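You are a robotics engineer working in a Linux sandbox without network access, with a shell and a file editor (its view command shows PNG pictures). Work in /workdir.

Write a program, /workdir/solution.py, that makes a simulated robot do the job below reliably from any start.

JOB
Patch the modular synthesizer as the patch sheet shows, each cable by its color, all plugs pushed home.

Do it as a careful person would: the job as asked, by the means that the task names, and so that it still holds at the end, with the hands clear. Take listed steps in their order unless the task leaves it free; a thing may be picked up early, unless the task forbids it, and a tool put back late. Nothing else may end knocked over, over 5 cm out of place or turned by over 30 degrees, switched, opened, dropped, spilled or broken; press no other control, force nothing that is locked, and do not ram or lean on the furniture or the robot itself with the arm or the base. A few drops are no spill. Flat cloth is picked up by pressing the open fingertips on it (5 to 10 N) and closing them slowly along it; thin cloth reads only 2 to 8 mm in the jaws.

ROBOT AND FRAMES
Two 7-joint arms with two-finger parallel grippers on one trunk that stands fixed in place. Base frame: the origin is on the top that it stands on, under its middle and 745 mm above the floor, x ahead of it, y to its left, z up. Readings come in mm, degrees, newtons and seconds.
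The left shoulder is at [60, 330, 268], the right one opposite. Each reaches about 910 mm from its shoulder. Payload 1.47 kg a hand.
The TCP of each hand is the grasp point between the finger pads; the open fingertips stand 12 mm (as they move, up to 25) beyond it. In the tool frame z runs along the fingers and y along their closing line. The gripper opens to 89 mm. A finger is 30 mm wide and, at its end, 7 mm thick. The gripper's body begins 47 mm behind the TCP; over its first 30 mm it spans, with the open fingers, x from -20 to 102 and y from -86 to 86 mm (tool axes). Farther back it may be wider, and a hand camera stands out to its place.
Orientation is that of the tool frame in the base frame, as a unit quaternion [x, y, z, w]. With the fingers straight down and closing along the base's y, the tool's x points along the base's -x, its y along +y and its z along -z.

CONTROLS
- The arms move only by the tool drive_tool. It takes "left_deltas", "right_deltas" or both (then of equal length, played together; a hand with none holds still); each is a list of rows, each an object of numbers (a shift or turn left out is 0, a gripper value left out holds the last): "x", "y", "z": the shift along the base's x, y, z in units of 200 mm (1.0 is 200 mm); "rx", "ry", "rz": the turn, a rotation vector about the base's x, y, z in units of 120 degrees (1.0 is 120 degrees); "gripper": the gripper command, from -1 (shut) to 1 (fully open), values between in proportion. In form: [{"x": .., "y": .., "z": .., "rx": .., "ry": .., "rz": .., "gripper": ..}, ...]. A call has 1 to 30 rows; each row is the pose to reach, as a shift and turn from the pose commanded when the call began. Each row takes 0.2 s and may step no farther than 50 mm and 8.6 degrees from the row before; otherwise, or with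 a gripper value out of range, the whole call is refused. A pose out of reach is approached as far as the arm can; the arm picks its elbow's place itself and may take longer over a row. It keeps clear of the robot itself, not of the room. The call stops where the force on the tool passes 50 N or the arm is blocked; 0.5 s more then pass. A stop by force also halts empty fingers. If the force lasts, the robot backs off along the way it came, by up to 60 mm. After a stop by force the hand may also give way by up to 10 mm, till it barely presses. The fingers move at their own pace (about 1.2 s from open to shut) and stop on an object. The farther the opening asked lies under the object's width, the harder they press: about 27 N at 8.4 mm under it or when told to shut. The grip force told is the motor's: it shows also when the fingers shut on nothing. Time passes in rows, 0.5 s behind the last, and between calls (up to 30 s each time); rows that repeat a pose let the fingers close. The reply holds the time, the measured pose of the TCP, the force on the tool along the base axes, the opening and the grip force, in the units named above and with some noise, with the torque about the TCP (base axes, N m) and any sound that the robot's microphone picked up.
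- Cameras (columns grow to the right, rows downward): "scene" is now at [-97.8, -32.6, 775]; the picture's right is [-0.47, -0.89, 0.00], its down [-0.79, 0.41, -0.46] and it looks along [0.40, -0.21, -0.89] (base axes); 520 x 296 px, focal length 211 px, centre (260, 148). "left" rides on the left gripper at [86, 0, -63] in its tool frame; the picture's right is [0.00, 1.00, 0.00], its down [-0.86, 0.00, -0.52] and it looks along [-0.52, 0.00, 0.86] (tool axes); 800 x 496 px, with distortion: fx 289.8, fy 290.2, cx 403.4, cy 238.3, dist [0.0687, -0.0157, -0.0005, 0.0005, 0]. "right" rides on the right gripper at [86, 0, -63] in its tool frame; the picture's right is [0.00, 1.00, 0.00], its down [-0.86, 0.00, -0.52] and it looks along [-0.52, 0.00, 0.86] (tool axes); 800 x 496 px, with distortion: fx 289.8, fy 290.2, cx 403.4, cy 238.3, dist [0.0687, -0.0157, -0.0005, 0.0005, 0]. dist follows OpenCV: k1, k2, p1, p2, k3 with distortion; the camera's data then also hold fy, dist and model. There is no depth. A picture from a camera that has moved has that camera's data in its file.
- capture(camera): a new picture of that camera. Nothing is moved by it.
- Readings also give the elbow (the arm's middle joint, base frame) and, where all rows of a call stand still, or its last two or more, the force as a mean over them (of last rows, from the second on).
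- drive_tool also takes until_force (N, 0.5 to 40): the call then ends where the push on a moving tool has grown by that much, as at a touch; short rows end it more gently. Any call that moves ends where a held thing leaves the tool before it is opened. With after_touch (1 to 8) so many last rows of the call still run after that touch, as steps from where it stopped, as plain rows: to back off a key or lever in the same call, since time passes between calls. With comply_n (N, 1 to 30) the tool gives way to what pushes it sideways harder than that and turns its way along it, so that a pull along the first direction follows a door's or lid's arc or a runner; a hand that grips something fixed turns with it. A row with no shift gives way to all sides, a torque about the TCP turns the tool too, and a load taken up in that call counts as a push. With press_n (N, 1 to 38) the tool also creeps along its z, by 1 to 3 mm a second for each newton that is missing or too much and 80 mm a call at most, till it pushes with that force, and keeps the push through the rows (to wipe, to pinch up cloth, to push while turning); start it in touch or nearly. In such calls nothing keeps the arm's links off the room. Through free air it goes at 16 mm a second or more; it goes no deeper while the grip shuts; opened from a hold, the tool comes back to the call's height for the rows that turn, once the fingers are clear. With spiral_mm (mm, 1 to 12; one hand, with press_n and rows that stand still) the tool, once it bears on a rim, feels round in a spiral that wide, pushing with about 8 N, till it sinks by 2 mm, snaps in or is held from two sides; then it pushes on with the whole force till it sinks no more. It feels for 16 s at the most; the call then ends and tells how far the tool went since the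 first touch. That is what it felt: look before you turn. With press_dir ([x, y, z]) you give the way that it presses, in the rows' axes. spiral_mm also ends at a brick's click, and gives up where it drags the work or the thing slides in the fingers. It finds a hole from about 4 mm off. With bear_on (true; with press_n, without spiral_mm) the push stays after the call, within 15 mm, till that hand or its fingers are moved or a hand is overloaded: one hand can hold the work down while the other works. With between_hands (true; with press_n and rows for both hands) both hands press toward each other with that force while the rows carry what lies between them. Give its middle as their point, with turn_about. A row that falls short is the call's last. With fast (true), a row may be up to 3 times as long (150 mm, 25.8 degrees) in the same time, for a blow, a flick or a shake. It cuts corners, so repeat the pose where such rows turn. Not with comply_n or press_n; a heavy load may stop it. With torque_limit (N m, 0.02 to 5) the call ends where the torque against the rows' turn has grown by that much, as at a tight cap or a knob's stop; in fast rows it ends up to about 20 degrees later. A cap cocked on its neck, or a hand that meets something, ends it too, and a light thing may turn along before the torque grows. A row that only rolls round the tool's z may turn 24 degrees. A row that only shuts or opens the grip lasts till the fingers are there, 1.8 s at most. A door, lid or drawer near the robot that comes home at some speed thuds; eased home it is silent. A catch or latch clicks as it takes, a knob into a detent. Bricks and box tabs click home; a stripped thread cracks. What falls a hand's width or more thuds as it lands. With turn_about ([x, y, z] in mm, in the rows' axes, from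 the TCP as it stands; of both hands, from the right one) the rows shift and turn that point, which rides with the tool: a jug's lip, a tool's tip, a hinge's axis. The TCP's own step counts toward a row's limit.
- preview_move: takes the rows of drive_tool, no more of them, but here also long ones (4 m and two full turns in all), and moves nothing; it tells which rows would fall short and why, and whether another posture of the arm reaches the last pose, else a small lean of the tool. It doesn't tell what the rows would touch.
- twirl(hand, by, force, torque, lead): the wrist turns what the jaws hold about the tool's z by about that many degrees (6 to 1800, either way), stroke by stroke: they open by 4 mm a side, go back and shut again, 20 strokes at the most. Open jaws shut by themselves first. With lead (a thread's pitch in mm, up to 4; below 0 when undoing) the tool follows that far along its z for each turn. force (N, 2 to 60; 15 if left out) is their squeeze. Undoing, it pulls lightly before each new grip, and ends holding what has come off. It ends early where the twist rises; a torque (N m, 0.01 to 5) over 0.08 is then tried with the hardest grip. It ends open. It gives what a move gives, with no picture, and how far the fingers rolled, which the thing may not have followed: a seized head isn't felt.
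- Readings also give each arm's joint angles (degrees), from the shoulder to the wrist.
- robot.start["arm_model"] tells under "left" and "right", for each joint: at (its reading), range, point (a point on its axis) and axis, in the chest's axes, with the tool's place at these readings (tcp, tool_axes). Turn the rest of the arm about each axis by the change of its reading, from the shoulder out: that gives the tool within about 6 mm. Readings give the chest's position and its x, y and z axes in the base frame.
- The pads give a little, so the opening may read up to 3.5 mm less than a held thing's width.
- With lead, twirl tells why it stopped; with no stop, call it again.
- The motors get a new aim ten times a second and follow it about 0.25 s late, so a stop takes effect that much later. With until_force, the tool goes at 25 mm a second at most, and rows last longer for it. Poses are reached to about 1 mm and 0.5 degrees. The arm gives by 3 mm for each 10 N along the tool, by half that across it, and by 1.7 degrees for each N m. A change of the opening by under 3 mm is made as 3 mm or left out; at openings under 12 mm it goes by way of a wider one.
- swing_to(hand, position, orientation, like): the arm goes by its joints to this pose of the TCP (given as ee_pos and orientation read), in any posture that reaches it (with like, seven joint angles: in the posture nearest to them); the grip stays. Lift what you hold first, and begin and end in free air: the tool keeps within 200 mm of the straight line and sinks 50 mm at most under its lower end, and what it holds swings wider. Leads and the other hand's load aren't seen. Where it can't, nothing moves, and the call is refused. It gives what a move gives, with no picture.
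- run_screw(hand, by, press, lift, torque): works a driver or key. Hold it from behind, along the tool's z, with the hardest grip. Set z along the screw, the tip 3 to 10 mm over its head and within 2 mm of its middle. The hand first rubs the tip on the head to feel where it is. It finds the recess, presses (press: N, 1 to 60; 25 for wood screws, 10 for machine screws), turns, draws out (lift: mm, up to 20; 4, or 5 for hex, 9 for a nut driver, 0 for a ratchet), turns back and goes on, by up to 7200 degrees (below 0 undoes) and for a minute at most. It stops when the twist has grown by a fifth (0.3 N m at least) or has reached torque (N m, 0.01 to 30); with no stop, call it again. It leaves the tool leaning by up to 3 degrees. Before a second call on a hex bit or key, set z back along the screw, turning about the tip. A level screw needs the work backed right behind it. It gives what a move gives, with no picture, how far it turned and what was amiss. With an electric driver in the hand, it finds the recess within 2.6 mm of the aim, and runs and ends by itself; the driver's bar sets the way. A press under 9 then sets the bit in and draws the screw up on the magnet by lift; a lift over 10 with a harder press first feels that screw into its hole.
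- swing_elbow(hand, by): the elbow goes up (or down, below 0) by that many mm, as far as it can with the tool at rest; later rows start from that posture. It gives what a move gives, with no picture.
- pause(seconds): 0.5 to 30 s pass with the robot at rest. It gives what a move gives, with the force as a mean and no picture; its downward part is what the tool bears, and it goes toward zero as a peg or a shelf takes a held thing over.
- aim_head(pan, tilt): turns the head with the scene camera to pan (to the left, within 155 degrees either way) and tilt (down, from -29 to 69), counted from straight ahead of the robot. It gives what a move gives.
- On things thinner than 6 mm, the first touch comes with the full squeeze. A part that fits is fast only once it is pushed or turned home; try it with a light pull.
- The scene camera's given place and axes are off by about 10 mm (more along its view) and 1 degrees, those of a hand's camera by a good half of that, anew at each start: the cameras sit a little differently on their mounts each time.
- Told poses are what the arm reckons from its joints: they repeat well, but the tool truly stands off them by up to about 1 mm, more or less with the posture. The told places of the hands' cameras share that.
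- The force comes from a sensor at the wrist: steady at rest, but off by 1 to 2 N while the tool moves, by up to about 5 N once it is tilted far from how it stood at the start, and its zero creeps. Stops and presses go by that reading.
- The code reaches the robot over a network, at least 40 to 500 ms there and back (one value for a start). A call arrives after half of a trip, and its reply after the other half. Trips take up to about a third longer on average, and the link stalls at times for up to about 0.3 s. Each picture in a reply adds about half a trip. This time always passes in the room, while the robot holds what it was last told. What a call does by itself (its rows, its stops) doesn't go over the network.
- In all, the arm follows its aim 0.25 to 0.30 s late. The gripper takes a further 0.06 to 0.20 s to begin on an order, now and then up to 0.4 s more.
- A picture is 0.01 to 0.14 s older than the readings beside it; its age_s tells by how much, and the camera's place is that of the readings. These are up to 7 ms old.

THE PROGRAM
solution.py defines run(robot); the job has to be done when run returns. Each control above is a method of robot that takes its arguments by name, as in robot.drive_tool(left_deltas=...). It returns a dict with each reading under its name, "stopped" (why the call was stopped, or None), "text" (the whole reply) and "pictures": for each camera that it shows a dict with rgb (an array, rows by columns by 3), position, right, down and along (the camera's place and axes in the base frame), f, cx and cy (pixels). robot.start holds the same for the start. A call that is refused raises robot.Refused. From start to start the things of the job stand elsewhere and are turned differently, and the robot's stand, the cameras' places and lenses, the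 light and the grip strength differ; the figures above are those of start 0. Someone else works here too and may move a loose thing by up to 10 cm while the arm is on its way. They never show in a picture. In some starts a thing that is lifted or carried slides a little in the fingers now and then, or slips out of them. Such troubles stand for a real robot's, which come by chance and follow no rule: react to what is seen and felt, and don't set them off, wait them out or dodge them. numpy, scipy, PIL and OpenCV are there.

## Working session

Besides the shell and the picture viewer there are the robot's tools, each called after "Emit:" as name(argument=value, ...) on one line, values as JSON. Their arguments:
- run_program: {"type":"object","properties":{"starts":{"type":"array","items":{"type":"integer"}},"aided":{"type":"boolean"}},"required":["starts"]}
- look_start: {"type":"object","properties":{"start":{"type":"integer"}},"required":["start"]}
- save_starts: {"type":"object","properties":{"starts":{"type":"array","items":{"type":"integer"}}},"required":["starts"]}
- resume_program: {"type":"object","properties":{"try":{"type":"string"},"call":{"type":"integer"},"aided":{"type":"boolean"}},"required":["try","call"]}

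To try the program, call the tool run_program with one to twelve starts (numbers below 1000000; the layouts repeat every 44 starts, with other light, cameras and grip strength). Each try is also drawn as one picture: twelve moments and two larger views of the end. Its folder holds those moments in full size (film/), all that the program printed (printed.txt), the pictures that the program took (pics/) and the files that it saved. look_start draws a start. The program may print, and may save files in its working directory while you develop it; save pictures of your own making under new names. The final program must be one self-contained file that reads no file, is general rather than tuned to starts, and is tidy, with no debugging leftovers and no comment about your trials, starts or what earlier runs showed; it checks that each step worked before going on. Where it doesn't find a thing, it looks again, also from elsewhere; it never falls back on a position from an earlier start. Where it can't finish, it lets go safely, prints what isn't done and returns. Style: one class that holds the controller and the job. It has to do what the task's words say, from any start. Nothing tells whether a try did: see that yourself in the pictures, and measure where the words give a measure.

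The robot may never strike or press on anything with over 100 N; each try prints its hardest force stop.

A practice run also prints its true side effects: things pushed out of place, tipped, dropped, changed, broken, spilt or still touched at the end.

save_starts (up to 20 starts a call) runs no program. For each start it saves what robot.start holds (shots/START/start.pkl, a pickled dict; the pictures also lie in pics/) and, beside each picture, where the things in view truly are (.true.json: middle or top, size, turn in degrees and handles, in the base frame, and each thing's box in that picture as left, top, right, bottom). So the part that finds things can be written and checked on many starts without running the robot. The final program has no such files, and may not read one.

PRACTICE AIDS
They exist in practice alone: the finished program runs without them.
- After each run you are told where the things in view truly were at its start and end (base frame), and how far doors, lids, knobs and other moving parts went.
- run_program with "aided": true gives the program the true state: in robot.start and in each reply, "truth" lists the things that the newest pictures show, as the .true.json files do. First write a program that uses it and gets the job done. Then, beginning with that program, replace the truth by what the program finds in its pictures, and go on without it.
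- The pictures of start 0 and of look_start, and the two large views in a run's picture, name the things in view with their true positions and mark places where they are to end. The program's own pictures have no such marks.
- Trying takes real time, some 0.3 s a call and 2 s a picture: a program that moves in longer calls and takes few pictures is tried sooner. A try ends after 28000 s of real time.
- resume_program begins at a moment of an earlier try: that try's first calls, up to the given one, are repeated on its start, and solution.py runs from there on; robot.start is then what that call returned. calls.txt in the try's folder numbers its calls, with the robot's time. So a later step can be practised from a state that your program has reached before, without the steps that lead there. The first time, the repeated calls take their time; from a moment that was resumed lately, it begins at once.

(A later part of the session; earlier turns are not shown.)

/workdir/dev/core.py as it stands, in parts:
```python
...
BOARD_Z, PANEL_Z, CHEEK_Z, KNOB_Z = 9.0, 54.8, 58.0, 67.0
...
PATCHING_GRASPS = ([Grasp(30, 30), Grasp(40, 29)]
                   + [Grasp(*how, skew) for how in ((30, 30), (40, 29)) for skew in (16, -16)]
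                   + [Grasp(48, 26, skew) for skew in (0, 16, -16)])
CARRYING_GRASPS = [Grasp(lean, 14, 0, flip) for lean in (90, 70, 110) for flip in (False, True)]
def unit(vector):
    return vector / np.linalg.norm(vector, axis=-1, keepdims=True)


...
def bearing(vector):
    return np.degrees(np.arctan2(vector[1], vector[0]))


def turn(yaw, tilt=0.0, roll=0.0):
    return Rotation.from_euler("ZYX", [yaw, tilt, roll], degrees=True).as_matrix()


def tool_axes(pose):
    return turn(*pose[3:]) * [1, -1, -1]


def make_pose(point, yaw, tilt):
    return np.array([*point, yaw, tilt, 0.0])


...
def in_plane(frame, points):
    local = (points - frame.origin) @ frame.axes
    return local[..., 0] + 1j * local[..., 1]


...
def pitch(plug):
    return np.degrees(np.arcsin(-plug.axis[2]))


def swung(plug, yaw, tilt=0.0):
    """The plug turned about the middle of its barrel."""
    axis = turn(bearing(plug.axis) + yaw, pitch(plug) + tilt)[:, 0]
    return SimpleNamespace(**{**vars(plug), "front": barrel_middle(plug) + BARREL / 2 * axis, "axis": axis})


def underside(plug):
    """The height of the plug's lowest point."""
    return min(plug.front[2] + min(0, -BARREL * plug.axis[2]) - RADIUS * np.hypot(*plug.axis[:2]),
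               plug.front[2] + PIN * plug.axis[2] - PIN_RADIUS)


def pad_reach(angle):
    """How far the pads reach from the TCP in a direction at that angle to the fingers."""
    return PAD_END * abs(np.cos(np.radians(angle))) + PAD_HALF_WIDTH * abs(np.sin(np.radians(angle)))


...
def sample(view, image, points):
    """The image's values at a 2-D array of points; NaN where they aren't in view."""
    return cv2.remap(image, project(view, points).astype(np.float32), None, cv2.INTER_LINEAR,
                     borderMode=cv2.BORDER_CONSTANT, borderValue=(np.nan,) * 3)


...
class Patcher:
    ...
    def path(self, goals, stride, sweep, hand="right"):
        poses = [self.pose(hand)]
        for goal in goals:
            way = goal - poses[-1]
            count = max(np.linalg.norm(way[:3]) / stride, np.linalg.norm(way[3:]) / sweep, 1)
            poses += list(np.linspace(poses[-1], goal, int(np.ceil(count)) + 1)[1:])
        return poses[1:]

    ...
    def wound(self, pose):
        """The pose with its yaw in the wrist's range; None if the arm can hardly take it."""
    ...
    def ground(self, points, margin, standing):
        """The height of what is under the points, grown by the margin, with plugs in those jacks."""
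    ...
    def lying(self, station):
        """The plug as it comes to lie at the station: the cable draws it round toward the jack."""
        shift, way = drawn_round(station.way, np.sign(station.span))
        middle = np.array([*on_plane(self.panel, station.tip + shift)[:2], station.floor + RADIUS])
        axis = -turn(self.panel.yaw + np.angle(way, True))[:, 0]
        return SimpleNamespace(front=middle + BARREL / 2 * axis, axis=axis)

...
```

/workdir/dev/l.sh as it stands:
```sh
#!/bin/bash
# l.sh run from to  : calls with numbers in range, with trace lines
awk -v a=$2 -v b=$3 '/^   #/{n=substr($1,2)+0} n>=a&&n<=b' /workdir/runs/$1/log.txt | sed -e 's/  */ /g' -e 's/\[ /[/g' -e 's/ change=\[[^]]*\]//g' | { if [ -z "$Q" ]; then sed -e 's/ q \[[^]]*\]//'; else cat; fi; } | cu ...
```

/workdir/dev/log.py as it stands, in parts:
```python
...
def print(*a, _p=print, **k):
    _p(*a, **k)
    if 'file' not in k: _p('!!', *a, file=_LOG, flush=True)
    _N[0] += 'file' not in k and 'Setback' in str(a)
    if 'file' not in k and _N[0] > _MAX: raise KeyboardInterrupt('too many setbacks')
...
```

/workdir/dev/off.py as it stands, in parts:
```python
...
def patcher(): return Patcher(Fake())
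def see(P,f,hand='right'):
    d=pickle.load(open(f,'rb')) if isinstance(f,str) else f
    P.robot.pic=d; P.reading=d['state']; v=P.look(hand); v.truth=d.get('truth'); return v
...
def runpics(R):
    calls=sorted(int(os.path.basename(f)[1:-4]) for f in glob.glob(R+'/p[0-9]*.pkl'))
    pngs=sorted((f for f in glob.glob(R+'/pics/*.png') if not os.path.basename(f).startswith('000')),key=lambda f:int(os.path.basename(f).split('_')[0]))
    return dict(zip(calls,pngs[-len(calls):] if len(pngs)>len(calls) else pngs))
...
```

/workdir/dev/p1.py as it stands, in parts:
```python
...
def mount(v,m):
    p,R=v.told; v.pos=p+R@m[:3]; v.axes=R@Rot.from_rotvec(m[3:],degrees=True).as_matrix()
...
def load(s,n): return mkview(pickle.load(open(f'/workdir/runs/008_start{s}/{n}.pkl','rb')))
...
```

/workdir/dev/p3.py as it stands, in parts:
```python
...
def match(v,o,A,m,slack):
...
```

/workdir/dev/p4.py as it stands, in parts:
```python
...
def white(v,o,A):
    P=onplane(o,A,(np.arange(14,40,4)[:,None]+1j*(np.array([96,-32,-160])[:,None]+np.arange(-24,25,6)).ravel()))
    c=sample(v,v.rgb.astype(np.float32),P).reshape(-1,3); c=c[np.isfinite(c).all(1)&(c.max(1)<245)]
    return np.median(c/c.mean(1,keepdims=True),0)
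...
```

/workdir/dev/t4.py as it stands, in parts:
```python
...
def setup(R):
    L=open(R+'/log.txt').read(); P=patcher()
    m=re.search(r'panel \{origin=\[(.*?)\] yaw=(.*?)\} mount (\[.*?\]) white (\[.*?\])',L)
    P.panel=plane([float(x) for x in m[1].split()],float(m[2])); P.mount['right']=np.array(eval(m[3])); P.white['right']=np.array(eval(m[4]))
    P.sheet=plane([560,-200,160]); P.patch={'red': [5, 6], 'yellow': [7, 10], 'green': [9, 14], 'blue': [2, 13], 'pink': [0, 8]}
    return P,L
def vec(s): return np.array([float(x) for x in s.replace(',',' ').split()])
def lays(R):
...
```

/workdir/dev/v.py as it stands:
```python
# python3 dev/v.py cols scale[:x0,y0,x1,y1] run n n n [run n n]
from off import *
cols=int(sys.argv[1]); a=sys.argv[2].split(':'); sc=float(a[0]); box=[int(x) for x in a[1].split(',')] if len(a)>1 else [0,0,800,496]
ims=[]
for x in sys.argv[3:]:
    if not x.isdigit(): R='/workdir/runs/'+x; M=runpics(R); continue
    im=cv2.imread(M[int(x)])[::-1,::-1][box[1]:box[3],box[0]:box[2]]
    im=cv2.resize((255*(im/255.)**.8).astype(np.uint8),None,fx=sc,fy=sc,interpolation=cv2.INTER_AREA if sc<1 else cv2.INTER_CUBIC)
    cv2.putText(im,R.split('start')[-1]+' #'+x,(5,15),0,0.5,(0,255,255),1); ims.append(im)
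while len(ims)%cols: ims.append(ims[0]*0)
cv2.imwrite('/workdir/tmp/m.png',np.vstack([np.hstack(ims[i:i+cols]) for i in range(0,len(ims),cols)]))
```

```bash
cd /workdir && cat dev/off.py | head -60; sed -n 1,25p dev/t4.py
```

```text
# offline helpers
import pickle,sys,json,glob,os,time
sys.path.insert(0,'/workdir/dev')
from core import *
np.set_printoptions(suppress=True,linewidth=200,precision=2)
START=pickle.load(open('/workdir/shots/0/start.pkl','rb'))
class Fake:
    start=START
    def capture(s,camera): return {'pictures':{camera:s.pic}}
    def preview_move(s,**k): return {'text':''}
def patcher(): return Patcher(Fake())
def see(P,f,hand='right'):
    d=pickle.load(open(f,'rb')) if isinstance(f,str) else f
    P.robot.pic=d; P.reading=d['state']; v=P.look(hand); v.truth=d.get('truth'); return v
STARTS=(0,2,3,5,6,7,10,11,13,16,27,30)
def runpics(R):
    calls=sorted(int(os.path.basename(f)[1:-4]) for f in glob.glob(R+'/p[0-9]*.pkl'))
    pngs=sorted((f for f in glob.glob(R+'/pics/*.png') if not os.path.basename(f).startswith('000')),key=lambda f:int(os.path.basename(f).split('_')[0]))
    return dict(zip(calls,pngs[-len(calls):] if len(pngs)>len(calls) else pngs))
def runpic(R,n):
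    d=pickle.load(open(f'{R}/p{n}.pkl','rb')); d['rgb']=cv2.imread(runpics(R)[n])[:,:,::-1].copy(); return d
def restored(R):
    P=patcher(); vars(P).update(pickle.load(open(R+'/state.pkl','rb'))); return P
from off import *
import re
def setup(R):
    L=open(R+'/log.txt').read(); P=patcher()
    m=re.search(r'panel \{origin=\[(.*?)\] yaw=(.*?)\} mount (\[.*?\]) white (\[.*?\])',L)
    P.panel=plane([float(x) for x in m[1].split()],float(m[2])); P.mount['right']=np.array(eval(m[3])); P.white['right']=np.array(eval(m[4]))
    P.sheet=plane([560,-200,160]); P.patch={'red': [5, 6], 'yellow': [7, 10], 'green': [9, 14], 'blue': [2, 13], 'pink': [0, 8]}
    return P,L
def vec(s): return np.array([float(x) for x in s.replace(',',' ').split()])
def lays(R):
    P,L=setup(R)
    for m in re.finditer(r'> lay_out .*?tip=(\S+) way=(\S+) floor=(\S+) jack=(\d+).*?< pick_out \((.*?)\)\n',L,re.S):
        tip,way,floor,jack=complex(m[1]),complex(m[2]),float(m[3]),int(m[4])
        span=((JACKS[jack]-tip)/way).imag; side=np.sign(span); out=[]
        for p in re.finditer(r'colour=(\w+) front=\[(.*?)\] axis=\[(.*?)\]',m[5]):
            f,a=vec(p[2]),vec(p[3]); d=(in_plane(P.panel,f-13*a)-tip)/way
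            out.append(f'{p[1]} along {d.real:.0f} aside {d.imag*side:.0f} twist {side*wrap(bearing(-a)-P.panel.yaw-np.angle(way,True)):.0f} z {f[2]-13*a[2]-5-floor:.1f}')
        print(R[-7:],tip,int(way.real),floor,jack,'span',span,out)
if __name__=='__main__':
  for r in (0,2,3,5): lays(f'/workdir/runs/015_start{r}')
  for r in (0,3,5):
    R=f'/workdir/runs/015_start{r}'; P,L=setup(R); M=runpics(R); bad=[]; low=[]
    for n in sorted(M):
        if n<225 or n>560: continue
        d=runpic(R,n); v=see(P,d); lay=P.sight_panel(v)
```

```bash
cd /workdir && cat > dev/t7.py <<'E'
# collect in-hand pictures with truth -> tmp/held.pkl
from t4 import *
import ast
out=[]
for R in sorted(glob.glob('/workdir/runs/01[5-9]_*')+glob.glob('/workdir/runs/02*')):
    if not os.path.exists(R+'/log.txt'): continue
    try: P,L=setup(R)
    except Exception: continue
    L=L.split('\n'); M=runpics(R); pics=[]
    for i,l in enumerate(L):
        m=re.match(r'   #(\d+) PIC',l)
        if m: pics.append(int(m[1]))
        if l.startswith('> take'): g=l[l.rfind('(')+1:][:2]
        if l.startswith('> draw_out'): g='dr'
        if l.startswith('  held'): held=[vec(x) for x in re.findall(r'=\[(.*?)\]',l)]
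        if l.startswith('< see_held') and L[i+1].startswith('  truth'):
            fr=vec(re.search(r'front=\[(.*?)\]',l)[1]); ax=vec(re.search(r'axis=\[(.*?)\]',l)[1]); c=re.search(r'colour=(\w+)',l)[1]
            T=[t for t in ast.literal_eval(L[i+1][8:]) if np.linalg.norm(np.array(t[0])-fr)<25]
            if not T: continue
            ds=[]
            for n in pics[-2:]:
                d=pickle.load(open(f'{R}/p{n}.pkl','rb')); d['rgb']=cv2.imread(M[n])[:,:,::-1].copy(); ds.append(d)
            out.append(dict(R=R[-11:].strip('/'),n=pics[-1],g=g,colour=c,front=fr,axis=unit(ax),truth=T[0],ds=ds,mount=P.mount['right'],white=P.white['right']))
pickle.dump(out,open('/workdir/tmp/held.pkl','wb')); print(len(out))
E
cd dev && python3 t7.py && cat > t8.py <<'E'
from off import *
H=pickle.load(open('/workdir/tmp/held.pkl','rb')); P=patcher()
ims=[]
H=[h for h in H if h['g']=='30']
H.sort(key=lambda h:-h['truth'][2])
for h in H[:20]+H[30:70:2]:
    P.mount['right']=h['mount']; P.white['right']=h['white']; v=see(P,h['ds'][1])
    a=unit(np.cross(h['axis'],v.place-h['front']))
    s=np.arange(-32,22,0.125)[:,None,None]; t=np.arange(-4,4,0.125)[None,:,None]
    im=np.nan_to_num(sample(v,v.rgb,h['front']+s*h['axis']+t*a))
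    im=(255*(im/255)**.6).astype(np.uint8)[:,:,::-1].copy()
    for mm in (0,14): im[int((32+mm)*8),:6]=(0,255,255)
    cv2.putText(im,str(h['truth'][2]),(2,14),0,0.5,(255,255,255),1); ims.append(im)
cv2.imwrite('/workdir/tmp/m.png',np.vstack([np.hstack(ims[:20]),np.hstack(ims[20:40])]))
E
python3 t8.py
```

```text
141
```

View /workdir/tmp/m.png

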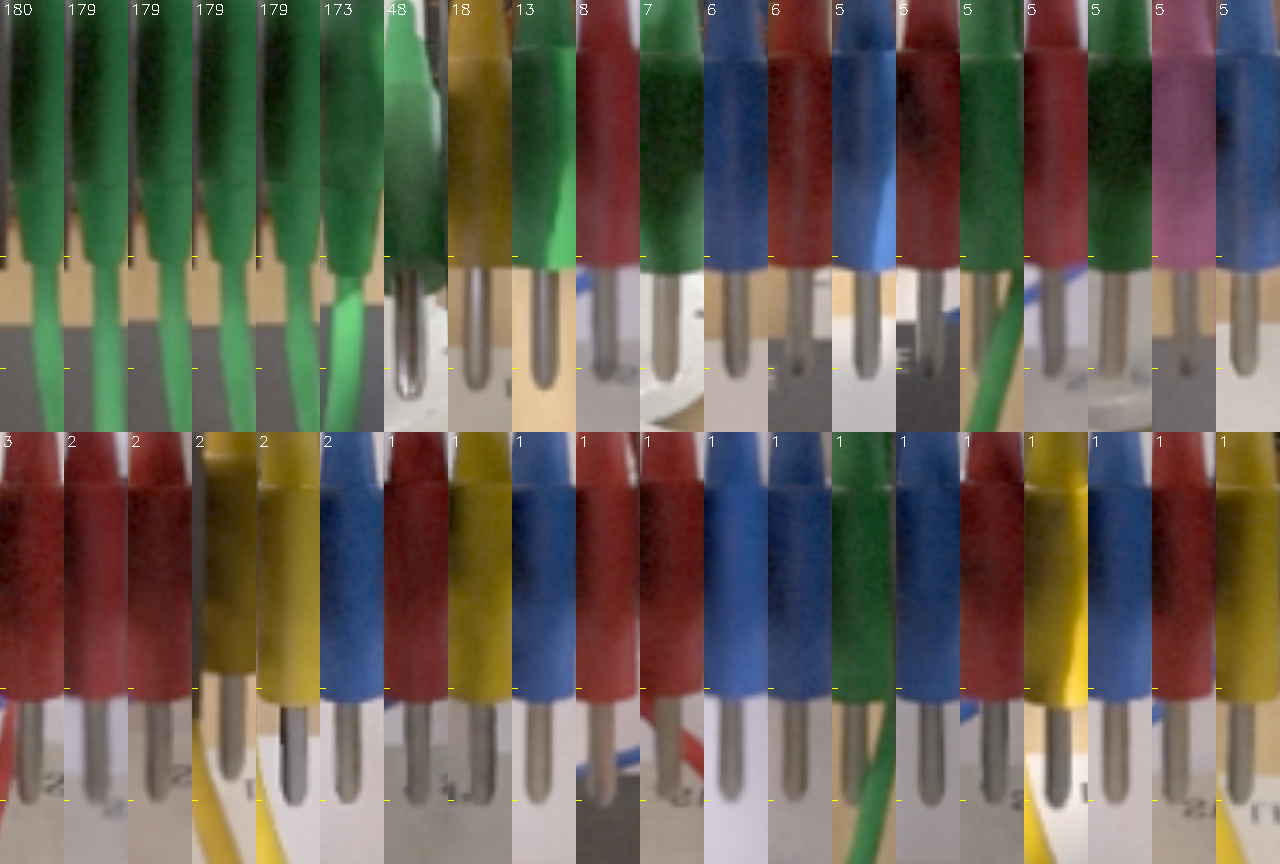

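```bash
cd /workdir/dev && cat > t9.py <<'E'
from t4 import *
def why(P,plug,grasp,also=()):
    plug = swung(plug, grasp.skew); tilt = grasp.lean - 90 + pitch(plug)
    across = turn(bearing(plug.axis), pitch(plug))[:, 2]
    point = plug.front - grasp.back * plug.axis + (pad_reach(90 - grasp.lean) - 8) * across
    point[2] = max(point[2], underside(plug) + pad_reach(tilt))
    pose = P.wound(make_pose(point, bearing(plug.axis) + 180 * grasp.flip, -tilt if grasp.flip else tilt))
    if pose is None: return 'wound'
    pts=pose[:3]+P.shell@tool_axes(pose).T; g=P.ground(pts,3,[*P.plugged,*also]); floor=max(underside(plug),BOARD_Z)
    bad=~((pts[:,2]>g)|(g<floor+3))
    if not bad.any(): return 'ok %.0f'%pose[3]
    k=np.argmax((g-pts[:,2])*bad); return f'hit {P.shell[k].round()} at {in_plane(P.panel,pts[k]):.0f} by {g[k]-pts[k,2]:.1f}'
if __name__=='__main__':
  for R,f,a,pl in (('017_start8',[216,-472.1,59.8],[-1,.029,0],{13:'blue'}),('017_start14',[262.2,-484,59.8],[-.959,-.283,0],{13:'blue'})):
    P,L=setup('/workdir/runs/'+R); P.plugged=pl
    plug=SimpleNamespace(front=np.array(f,float),axis=unit(np.array(a))); print(R,in_plane(P.panel,plug.front))
    for g in PATCHING_GRASPS+CARRYING_GRASPS: print(tuple(g),why(P,plug,g))
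    st=SimpleNamespace(tip=-21+90j,way=1+0j,span=-122,floor=PANEL_Z)
    print([why(P,P.lying(st),g) for g in CARRYING_GRASPS])
E
python3 t9.py; cd ..; dev/l.sh 017_start8 66 73 | cut -c1-160;  python3 - <<'E'
import sys; sys.path.insert(0,'/workdir/dev')
from t4 import *
for R in sorted(glob.glob('/workdir/runs/01[67]_*')): lays(R)
E
```

```text
017_start8 (-22.58272722062885-177.85272118041567j)
(30, 30, 0, False) hit [-16. -16.  25.] at -6-195j by 3.2
(40, 29, 0, False) hit [-16. -16.  25.] at -3-195j by 3.2
(30, 30, 16, False) hit [-16. -16.  25.] at -2-193j by 3.2
(30, 30, -16, False) hit [-16. -16.  25.] at -11-195j by 3.2
(40, 29, 16, False) hit [-16. -16.  25.] at 2-192j by 3.2
(40, 29, -16, False) hit [-16. -10.  25.] at -5-189j by 3.2
(48, 26, 0, False) hit [-16. -16.  25.] at -2-195j by 3.2
(48, 26, 16, False) hit [-16. -16.  25.] at 3-192j by 3.2
(48, 26, -16, False) hit [-16. -10.  25.] at -4-189j by 3.2
(90, 14, 0, False) hit [-16. -16.  25.] at 7-195j by 3.2
(90, 14, 0, True) hit [-16.  16.  25.] at -25-194j by 3.2
(70, 14, 0, False) hit [-16. -16.  25.] at -2-195j by 3.2
(70, 14, 0, True) hit [16. 16. 25.] at -2-195j by 3.2
(110, 14, 0, False) wound
(110, 14, 0, True) wound
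['wound', 'wound', 'ok 161', 'ok -19', 'wound', 'wound']
017_start14 (1.8481378202402328-188.39159850321718j)
(30, 30, 0, False) hit [-16. -10.  25.] at 20-193j by 3.2
(40, 29, 0, False) hit [-16. -10.  25.] at 24-192j by 3.2
(30, 30, 16, False) hit [-16. -10.  25.] at 22-191j by 3.2
(30, 30, -16, False) hit [-16. -10.  25.] at 18-194j by 3.2
(40, 29, 16, False) hit [-16. -16.  25.] at 29-195j by 3.2
(40, 29, -16, False) hit [-16. -10.  25.] at 22-194j by 3.2
(48, 26, 0, False) hit [-16. -10.  25.] at 25-191j by 3.2
(48, 26, 16, False) hit [-16. -16.  25.] at 30-194j by 3.2
(48, 26, -16, False) hit [-16. -10.  25.] at 23-194j by 3.2
(90, 14, 0, False) hit [ -8. -10.  25.] at 26-191j by 3.2
(90, 14, 0, True) hit [-16.  10.  25.] at 3-198j by 3.2
(70, 14, 0, False) hit [-16. -10.  25.] at 24-192j by 3.2
(70, 14, 0, True) hit [16. 10. 25.] at 24-192j by 3.2
(110, 14, 0, False) hit [ 16. -10.  25.] at 12-195j by 3.2
(110, 14, 0, True) hit [-16.  10.  25.] at 12-195j by 3.2
['ok 162', 'ok -18', 'ok 162', 'ok -18', 'wound', 'wound']
 #66 PIC 19 right
< pick_out ({colour=blue front=[216. -472.1 59.8] axis=[-1.0, 0.029, 0.0] views=3 quality=0.9871847})
 truth [([198.0, -328.0, 72.0], 81.0, 3), ([225.0, -474.0, 59.0], -92.0, 90)]
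> move_aside (blue, ({colour=blue front=[216. -472.1 59.8] axis=[-1.0, 0.029, 0.0] views=3 quality=0.9871847}), 13)
 #67 t159 r5 [280. -544.9 269.8] [0.3 0.1 -0.2] F [0.1 0.4 -0.2] o 88.9 
 #68 PIC 20 right
 #69 t162 r9 [282. -294.7 269.4] [-0.2 -0.3 0.2] F [0. -0.1 0.1] o 88.9 
 #70 PIC 21 right
 #71 t166 r9 [287.2 -26.2 270.2] [-0.3 0.2 -0. ] F [0.1 0.1 0.1] o 88.9 
 #72 PIC 22 right
< overview 
 seen {'red': 320, 'yellow': -256, 'green': 386, 'blue': -136, 'pink': 257}
< plan_station {tip=-21.0+90.0j way=1.0+0.0j floor=54.80 jack=13 cost=20.44}
< move_aside False
 #73 t168 r3 [287.1 -26.1 270.7] [0.2 0.2 0.1] F [0. 0. 0.] o 88.9 
_start0 (-39-156j) 1 54.8 13 span 124.0 ['blue along 16 aside 14 twist 15 z 0.0']
_start0 (-30-162j) 1 54.8 6 span 146.0 ['red along 15 aside 9 twist -22 z 0.0']
_start0 (-30-312j) 1 9.0 10 span 168.0 ['yellow along 15 aside 27 twist 24 z 0.0']
_start0 (-39-318j) 1 9.0 14 span 158.0 ['green along 40 aside 38 twist 31 z 0.0']
_start2 (-21-156j) 1 54.8 13 span 124.0 ['blue along 13 aside 8 twist 23 z 0.0']
_start2 (-21-156j) 1 54.8 6 span 140.0 ['red along 10 aside -1 twist -19 z 0.0']
_start2 (-30-312j) 1 9.0 10 span 168.0 ['yellow along 15 aside 22 twist 25 z 0.0']
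_start2 (-39-318j) 1 9.0 14 span 158.0 ['green along 12 aside 3 twist 66 z 0.0']
_start2 (-30+336j) 1 9.0 0 span -160.0 ['pink along 16 aside 26 twist 32 z 0.0']
_start3 (-21-156j) 1 54.8 13 span 124.0 ['blue along 11 aside 13 twist 22 z 0.0']
_start3 (-21-156j) 1 54.8 6 span 140.0 ['red along 21 aside 126 twist -126 z 0.0', 'red along 11 aside -2 twist -18 z 0.0']
_start3 (-21-96j) 1 54.8 5 span 112.0 ['red along 6 aside -7 twist 163 z 0.0']
_start3 (-21-150j) 1 54.8 6 span 134.0 ['red along 12 aside -8 twist 162 z 0.0']
_start3 (-3-150j) 1 54.8 6 span 134.0 ['red along 15 aside -11 twist 118 z 0.0']
_start3 (-21-108j) 1 54.8 5 span 124.0 ['red along 29 aside -11 twist 131 z 0.0']
_start3 (-21-90j) 1 54.8 5 span 106.0 ['red along 28 aside -11 twist 122 z 0.0']
_start3 (-30-168j) 1 54.8 6 span 152.0 ['red along 34 aside -5 twist 130 z -0.9']
_start3 (-48-144j) 1 54.8 5 span 160.0 ['red along 29 aside -8 twist 90 z 0.0']
_start3 (-30-312j) 1 9.0 10 span 168.0 ['yellow along 14 aside 21 twist 26 z 0.0']
_start5 (-21-156j) 1 54.8 13 span 124.0 ['blue along 8 aside 13 twist 20 z 0.0']
_start5 (-21-156j) 1 54.8 6 span 140.0 ['red along 11 aside 3 twist -23 z 0.0']
_start5 (-30-312j) 1 9.0 10 span 168.0 ['yellow along 12 aside 25 twist 25 z 0.0']
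_start5 (-39-318j) 1 9.0 14 span 158.0 ['green along 42 aside 39 twist 29 z 0.0']
_start5 (-30+336j) 1 9.0 0 span -160.0 ['pink along 13 aside 24 twist 33 z 0.0']
start12 (-39-168j) 1 54.8 13 span 136.0 ['blue along 10 aside 14 twist 17 z 0.0']
start12 (-39-144j) 1 54.8 5 span 160.0 ['red along 14 aside 1 twist -33 z 0.0']
start12 (-30-312j) 1 9.0 10 span 168.0 ['yellow along 13 aside 22 twist 25 z 0.0']
start12 (-66-318j) 1 9.0 14 span 158.0 ['green along 15 aside 26 twist 20 z 0.0']
start12 (-30+336j) 1 9.0 0 span -160.0 ['pink along 13 aside 25 twist 33 z 0.0']
start14 (-39-174j) 1 54.8 13 span 142.0 ['blue along 11 aside -6 twist -5 z 0.0']
start14 (-21-156j) 1 54.8 13 span 124.0 ['blue along 35 aside -29 twist 17 z 0.0']
start14 (-30+96j) 1 54.8 13 span -128.0 ['blue along 52 aside 19 twist 43 z 0.0']
start14 (-21-156j) 1 54.8 6 span 140.0 ['red along 4 aside 15 twist 20 z 0.0']
start14 (-30-312j) 1 9.0 10 span 168.0 ['yellow along 17 aside 22 twist 29 z 0.0']
start14 (-48-312j) 1 9.0 14 span 152.0 ['green along 45 aside 35 twist 27 z 0.0']
start14 (-30+336j) 1 9.0 0 span -160.0 ['pink along 17 aside 26 twist 37 z 0.0']
_start8 (-21-156j) 1 54.8 13 span 124.0 ['blue along 11 aside -22 twist -1 z 0.0']
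_start8 (-21+90j) 1 54.8 13 span -122.0 ['blue along 46 aside 13 twist 45 z 0.0']
_start8 (-21-156j) 1 54.8 6 span 140.0 ['red along 10 aside -9 twist -11 z 0.0']
_start8 (-30-312j) 1 9.0 10 span 168.0 ['yellow along 14 aside 28 twist 23 z 0.0']
_start8 (-39-318j) 1 9.0 14 span 158.0 ['green along -17 aside -16 twist -135 z 0.0', 'green along 34 aside -11 twist -156 z 3.6']
_start8 (-39-318j) 1 9.0 14 span 158.0 ['green along -7 aside 8 twist 105 z 0.0']
_start9 (-21-156j) 1 54.8 13 span 124.0 ['blue along 12 aside 7 twist 24 z 0.0']
_start9 (-21-156j) 1 54.8 6 span 140.0 ['red along -3 aside 16 twist 17 z 0.0']
_start9 (-30-312j) 1 9.0 10 span 168.0 ['yellow along 14 aside 24 twist 25 z 0.0']
_start9 (-39-318j) 1 9.0 14 span 158.0 ['green along 42 aside 38 twist 30 z 0.0']
_start9 (-39-318j) 1 9.0 14 span 158.0 ['green along 27 aside 15 twist -76 z 0.0']
```

```bash
cd /workdir && dev/l.sh 017_start9 443 447 | cut -c1-170 | grep -v "^ #4.. t"; dev/l.sh 017_start9 508 513 | cut -c1-170| grep -v "^ #4.. t"; python3 dev/v.py 3 1.05:200,100,600,460 017_start9 439 441 447 506 508 513
```

```text
 #443 PIC 79 right
< pick_out ({colour=green front=[205.1 -469.7 59.8] axis=[0.608, 0.794, 0.0] views=3 quality=0.77063847})
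 truth [([241.0, -420.0, 65.0], -72.0, 1), ([200.0, -478.0, 59.0], -38.0, 90)]
> take ({colour=green front=[205.1 -469.7 59.8] axis=[0.608, 0.794, 0.0] views=3 quality=0.77063847}, (30, 30, 0, False))
 #447 PIC 80 right
 fit {colour=green front=[204.5 -470.5 59.8] axis=[0.557, 0.83, -0.0] views=1 quality=0.7257961}
 fit {colour=green front=[183.7 -501.6 59.8] axis=[-0.55, -0.835, -0.0] views=1 quality=0.7074996}
!! Setback: the green plug isn't as it seemed.
> release ()
 #508 PIC 98 right
< pick_out ({colour=green front=[216.4 -599.1 14. ] axis=[-0.194, 0.981, 0.0] views=3 quality=0.78866935})
 truth [([195.0, -466.0, 70.0], -84.0, 1), ([220.0, -608.0, 14.0], 11.0, 90)]
> take ({colour=green front=[216.4 -599.1 14. ] axis=[-0.194, 0.981, 0.0] views=3 quality=0.78866935}, (30, 30, 0, False))
 #510 t924 r1 [280.3 -683.5 185. ] [0. 0. -0.3] F [0. 0.6 -0.4] o 31.4 
 #511 t929 r22 [241.9 -635.3 205.5] [101.3 -33.4 0.2] F [0. 0. -0.8] o 31.4 
 #512 t931 r7 [222.2 -628.5 70. ] [101. -60. 0.2] F [0.3 -0.6 -0.7] o 31.4 
 #513 PIC 99 right
 fit {colour=green front=[216.9 -599.4 14. ] axis=[-0.238, 0.971, -0.0] views=1 quality=0.68872213}
 fit {colour=green front=[225.5 -634.3 14. ] axis=[0.243, -0.97, -0.0] views=1 quality=0.6419747}
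!! Setback: the green plug isn't as it seemed.
> release ()
```

View /workdir/tmp/m.png

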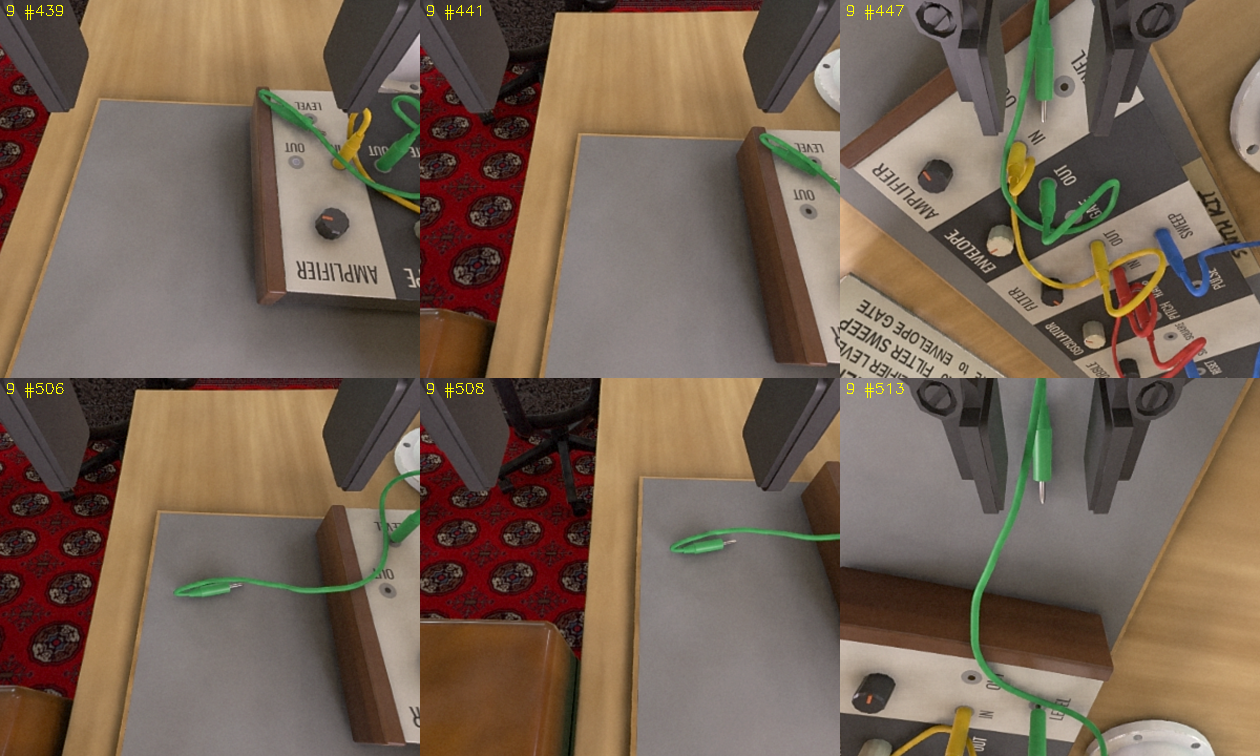

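```bash
cd /workdir/dev && cat > t10.py <<'E'
from off import *
from scipy.ndimage import gaussian_filter1d as gf
H=pickle.load(open('/workdir/tmp/held.pkl','rb')); P=patcher()
def pin_ends(views,colour,front,axis):
    """How far along the axis the barrel's rim and the pin's tip seem to lie."""
    along=np.arange(-8,26,0.1)
    aside=unit(np.cross(axis,views[-1].place-front))
    points=front+along[:,None,None]*axis+np.array([-0.6,0,0.6])[:,None]*aside
    strips=[np.nan_to_num(sample(views[-1],view.rgb/view.white.astype(np.float32),points)).mean(1) for view in views]
    chroma=np.min([np.ptp(strip,axis=1)/(strip.max(1)+8) for strip in strips],0)
    fall=-gf(chroma,5,order=1)
    rim=along[np.argmax(fall*(along<9))]
    edges=[np.linalg.norm(gf(np.log(strip+15),4,axis=0,order=1),axis=1)*10 for strip in strips]
    edges=[e*(gf((np.ptp(strip,axis=1)/(strip.max(1)+8)>0.55)*1.,8)<0.05) for e,strip in zip(edges,strips)]
    window=(along>rim+10.8)&(along<rim+16.5)
    tips=[(along[np.argmax(e*window)]-rim,(e*window).max()) for e in edges]
    tot=np.sum(np.square(edges),0)*window
    return rim,fall.max()*10,tips,along[tot.argmax()]-rim,np.sqrt(tot.max())
rows=[]
for h in H:
    if h['truth'][2]>90: continue
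    P.mount['right']=h['mount']; P.white['right']=h['white']; vs=[see(P,d) for d in h['ds']]
    r=pin_ends(vs,h['colour'],h['front'],h['axis'])
    tl=h['truth'][2]-{'30':0,'40':10,'48':18,'dr':0}[h['g']]
    rows.append((h['g'],tl,r[3],f"{h['R'][-11:]}#{h['n']} {h['colour'][:3]} rim {r[0]:.1f} {r[1]:.2f} "+' '.join(f'{a:.1f}/{b:.2f}' for a,b in r[2])))
rows.sort()
import itertools
for (g,tl),grp in itertools.groupby(rows,key=lambda r:r[:2]):
    grp=list(grp); print(g,tl,' '.join(f'{r[2]:.1f}' for r in grp))
    if g=='30':
      for r in grp:
        if abs(r[2]-(12.7+0.16*tl))>0.45: print('      ',r[3])
E
python3 t10.py
```

```text
30 0 12.0 12.2 12.2
       017_start8#560 gre rim 2.2 0.29 12.0/0.96 12.0/0.15
       017_start14#610 pin rim 2.3 0.21 12.2/0.17 12.1/0.22
       017_start8#551 gre rim 1.5 0.29 12.2/0.61 12.1/0.25
30 1 11.2 11.7 12.0 12.1 12.1 12.1 12.1 12.1 12.2 12.2 12.2 12.2 12.2 12.2 12.2 12.3 12.3 12.3 12.3 12.3 12.3 12.3 12.3 12.3 12.3 12.4 12.4 12.4 12.4 12.4 12.4 12.4 12.4 12.5 12.5 12.5 12.5 12.5 12.5 12.5 12.6 12.6 12.6 12.6 12.6 12.6 12.6 12.7 12.7 12.8 12.8 12.8 12.8 12.9 12.9 13.6 13.7 14.6 16.2 16.5
       016_start2#80 blu rim 1.9 0.40 11.1/0.40 12.5/0.34
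       016_start0#277 yel rim 3.2 0.26 11.8/0.87 11.6/1.37
       016_start2#246 yel rim 2.1 0.29 12.1/0.53 11.4/0.30
       015_start5#50 blu rim 1.7 0.37 12.2/0.54 12.1/0.48
       017_start12#50 blu rim 2.1 0.37 12.1/0.61 12.1/0.36
       017_start14#273 red rim 2.1 0.29 12.0/0.33 12.3/0.25
       017_start8#372 yel rim 1.9 0.29 12.1/0.57 11.3/0.19
       017_start12#492 pin rim 2.4 0.20 12.3/0.25 12.1/0.54
       015_start2#50 blu rim 1.4 0.38 12.2/0.86 12.2/0.72
       015_start2#59 blu rim 2.0 0.40 12.2/0.68 12.2/0.51
       015_start3#92 blu rim 2.0 0.32 12.3/0.74 12.2/0.59
       017_start12#276 yel rim 2.2 0.37 12.1/0.72 12.2/0.84
       017_start12#413 gre rim 1.8 0.19 12.3/0.67 11.9/0.12
       017_start12#84 blu rim 2.0 0.37 12.1/0.52 12.2/0.52
       016_start5#50 blu rim 1.9 0.38 12.2/0.59 12.2/0.61
       016_start2#50 blu rim 2.0 0.38 12.3/0.87 12.3/0.66
       016_start5#494 pin rim 1.6 0.22 12.3/0.42 14.1/0.32
       015_start2#89 blu rim 1.7 0.41 11.5/0.40 12.4/0.37
       016_start3#50 blu rim 1.7 0.31 12.3/0.73 12.3/0.65
       016_start3#532 yel rim 1.3 0.31 12.4/0.51 12.1/0.46
       017_start12#166 red rim 1.7 0.32 12.3/0.56 12.3/0.23
       017_start8#234 red rim 2.1 0.35 10.9/0.16 12.3/0.80
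       017_start8#50 blu rim 2.3 0.35 12.3/0.91 12.3/0.80
       016_start0#80 blu rim 2.2 0.38 12.3/0.98 12.3/0.96
       016_start5#250 yel rim 1.8 0.33 12.3/0.96 12.3/0.77
       015_start3#62 blu rim 1.6 0.30 12.4/0.69 12.4/0.59
       016_start5#80 blu rim 2.0 0.37 12.4/0.74 12.4/0.76
       017_start14#239 red rim 2.0 0.33 14.1/0.39 12.5/0.37
       017_start14#356 yel rim 2.4 0.33 12.4/0.57 12.4/0.53
       017_start9#184 red rim 1.8 0.30 12.3/0.89 12.5/0.64
       015_start0#50 blu rim 2.1 0.35 12.5/0.75 12.4/0.73
       016_start2#456 pin rim 2.1 0.22 12.4/0.15 12.4/0.47
       017_start9#261 yel rim 2.1 0.37 12.5/0.76 12.2/0.69
       015_start0#258 gre rim 2.1 0.25 13.6/0.36 16.3/0.35
       016_start5#177 red rim 1.9 0.32 13.7/0.69 11.9/0.20
       016_start2#147 red rim 1.5 0.36 15.6/0.35 14.6/0.36
       016_start0#203 red rim 1.9 0.32 16.2/0.73 15.1/0.18
       017_start14#481 gre rim 2.0 0.27 12.7/0.31 16.5/0.57
30 2 11.7 11.8 12.1 12.2 12.4 12.7 12.7 12.8 13.0 13.1
       015_start5#270 gre rim 1.7 0.23 11.7/0.11 -9.7/0.00
       017_start8#338 yel rim 2.6 0.30 13.2/0.85 11.8/0.86
       017_start12#526 pin rim 2.3 0.21 12.1/0.92 12.2/0.15
       017_start9#50 blu rim 2.0 0.33 12.2/1.00 12.3/0.73
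       017_start12#200 red rim 1.9 0.33 12.4/0.86 12.1/0.53
30 3 12.5 12.7 12.7 12.8 12.8 12.8 12.9 12.9 13.4
       017_start8#647 pin rim 2.3 0.20 11.7/0.16 12.5/0.45
       015_start3#299 gre rim 1.6 0.30 13.2/0.10 12.6/0.16
       017_start9#154 red rim 1.8 0.32 12.7/0.59 12.6/0.55
30 4 11.0 13.4
       015_start5#279 gre rim 1.8 0.24 11.0/0.11 -9.8/0.00
30 5 12.8 13.0 13.2 13.2 13.4 13.6 15.5
       017_start9#84 blu rim 2.1 0.34 12.9/0.39 12.8/0.71
       015_start5#288 gre rim 1.9 0.27 13.0/0.26 -9.9/0.00
       016_start5#348 gre rim 1.8 0.32 13.2/0.19 15.5/0.35
30 6 13.1 13.5
       015_start5#80 blu rim 2.1 0.34 13.1/0.80 13.0/0.88
30 7 13.3
       017_start9#367 gre rim 2.0 0.30 13.5/0.28 13.2/0.62
30 8 14.1
30 13 14.8
30 18 15.5
30 48 16.0
       017_start9#378 gre rim 1.1 0.12 15.9/0.75 16.5/0.59
40 0 13.2
40 1 12.4 12.9 13.0 13.0 13.1 13.2 13.2 13.2 13.2 13.4 13.5
40 2 13.0 13.5
48 0 13.3 13.8 14.0
48 3 14.3
dr 0 12.4
dr 1 11.2 11.6 11.9 12.4 13.0
dr 2 11.3 11.8 12.1 12.2 12.7 12.7 12.8 13.3 13.7
dr 3 11.0 11.9 12.7
dr 4 11.1
```

```bash
cd /workdir && dev/l.sh 017_start8 128 200 | grep -v "PIC\|fit" | awk '/#/{print $1,$4,$5,$6,$8,$11,$12,$13,$15,$NF=="snap"?"snap":""; next}{print substr($0,1,100)}' | sed -n '1,26p;48,75p'
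```

```text
#128 [267.3 -183.7 101.3] 39.5 [0.3 -0.7 0.2] 9.2 
#129 [267.5 -183.4 96.7] 39.8 [0.2 -0.7 0.2] 9.2 
#130 [267.4 -185.4 88.7] 41.2 [0.4 -0.5 1.4] 9.2 
#131 [267.6 -184.4 88.7] 41.3 [0.2 -4.5 1.1] 9.7 
#132 [267. -185.7 89. [-1.5 F [-1. 2.7 o 
#133 [267.1 -185.6 88.9] 41.4 F [-0.9 2.9 o 
< set_pin True
#134 [267.6 -186.5 88.2] 41.6 [0.3 -0.7 0.1] 19.6 
> push_home (2)
#135 [256. -182.5 112.3] 27.8 F [-0.2 -0.4 o 
#136 [256. -182.6 112.2] 27.8 [-0.1 -0.7 0.1] 6.4 
#137 [256.1 -182.6 112.2] 27.9 [-0.9 -1.1 3.3] 6.4 
#138 [256.3 -182.6 111.8] 28.1 F [-2.2 -1.7 o 
#139 [256.7 -182.8 111.7] 28.1 [-1.9 -1.4 14.9] 6.4 
#140 [257.9 -182.6 111.6] 28.1 [-2.7 -2. 19.9] 6.4 
#141 [258.4 -182.7 111.5] 28.2 [-3.2 -1.6 25.7] 6.4 
#142 [258.4 -182.5 111.4] 28.1 F [-3.2 -2.4 o 
#143 [258.8 -182.7 109.9] 28.1 [-1.8 -1.9 30. o 
#144 [258.6 -182.8 107.5] 28. [-1.3 -2. 30.3] 7.3 
#145 [258.7 -182.7 106.8] 28.1 [-1.8 -2.7 32.8] 7.7 
#146 [258.9 -183.2 106.5] 28.2 [-2.4 -2.2 37.8] 7.7 
#147 [259.2 -183.7 106. [-0.8 F [-3.4 -2.4 o 
#148 [256.5 -184.3 105.4] 27.4 [2.6 -0.2 12.2] 7.7 
#149 [256.3 -184.4 105.4] 27.5 [0.3 -0.4 0.1] 18.5 
#150 [264.8 -185.6 153. [-1.1 F [0.4 -0.5 o 
#151 [268.5 -183.5 149.7] 35.3 [0.4 -0.6 0.3] 18.5 
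#170 [211.2 -326.8 106.4] 28.4 F [-2.7 -1.2 o 
#171 [210.6 -326.9 106.6] 27.9 [0.9 -0.3 5.9] 5.9 
#172 [210.7 -326.8 106.7] 28. [0.3 -0.1 0.5] 18.7 
#173 [220.2 -326.9 156.8] 27.9 F [0.2 -0.4 ] 
#174 [222.9 -326.3 148.8] 35.2 [0.8 -0.7 0.2] 18.7 
< is_seated True
 truth [([196.0, -327.0, 65.0], 83.0, 1), ([243.0, -184.0, 71.0], -98.0, 0)]
> advance (blue, None)
> push_home (2)
#176 [222.5 -326.1 149.1] 35.2 [0.3 -0.4 0.4] 24.0 
#177 [277.7 -183.2 157.9] 27.9 [0.3 -0.3 0.3] 24.0 
#178 [277.5 -183.1 112.2] 27.9 [0.2 -0.4 0.5] 24.0 
#179 [256. -183.8 113. [-1.2 F [0.3 -0.3 o 
#180 [256.2 -183.7 112.9] 28. [0.1 -0.1 0.3] 5.9 
#181 [256.7 -183.4 112.8] 28.2 [-1.2 -0.8 6.3] 5.9 
#182 [256.9 -183.2 112.7] 28.2 [-0.8 -2. 9. o 
#183 [257. -183.2 112.4] 28.2 [-1.5 -0.9 14.1] 5.9 
#184 [258.3 -183.2 112.1] 28.4 [-2.3 -1.8 19.6] 5.9 
#185 [258.7 -183.4 111.6] 28.4 [-2.5 -1.5 24.7] 5.9 
#186 [258.6 -183.3 111.3] 28.4 [-2.8 -2.6 29.2] 5.9 
#187 [259. -183.6 109.5] 28.2 [-2. -1.4 28.6] 5.9 
#188 [257.5 -184.1 104.7] 28.1 [-0.2 -1.4 20.8] 6.4 snap
#189 [257.6 -184. 104.5] 28.4 [-2.4 -2.7 28.7] 6.4 
#190 [258.2 -183.9 103.1] 28.4 [-2.1 -0.9 29.2] 6.8 
#191 [258.4 -184.4 101.7] 28.2 [-0.7 -2.1 29.3] 6.8 
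#192 [258.7 -184.3 100. [-1.3 F [-0.5 -1.7 o 
#193 [258.6 -184.1 99.2] 28.5 [-1.9 -2.7 35.3] 7.7 
#194 [258.8 -184.4 98.9] 28.5 [-2.5 -1.1 39.1] 7.7 
```

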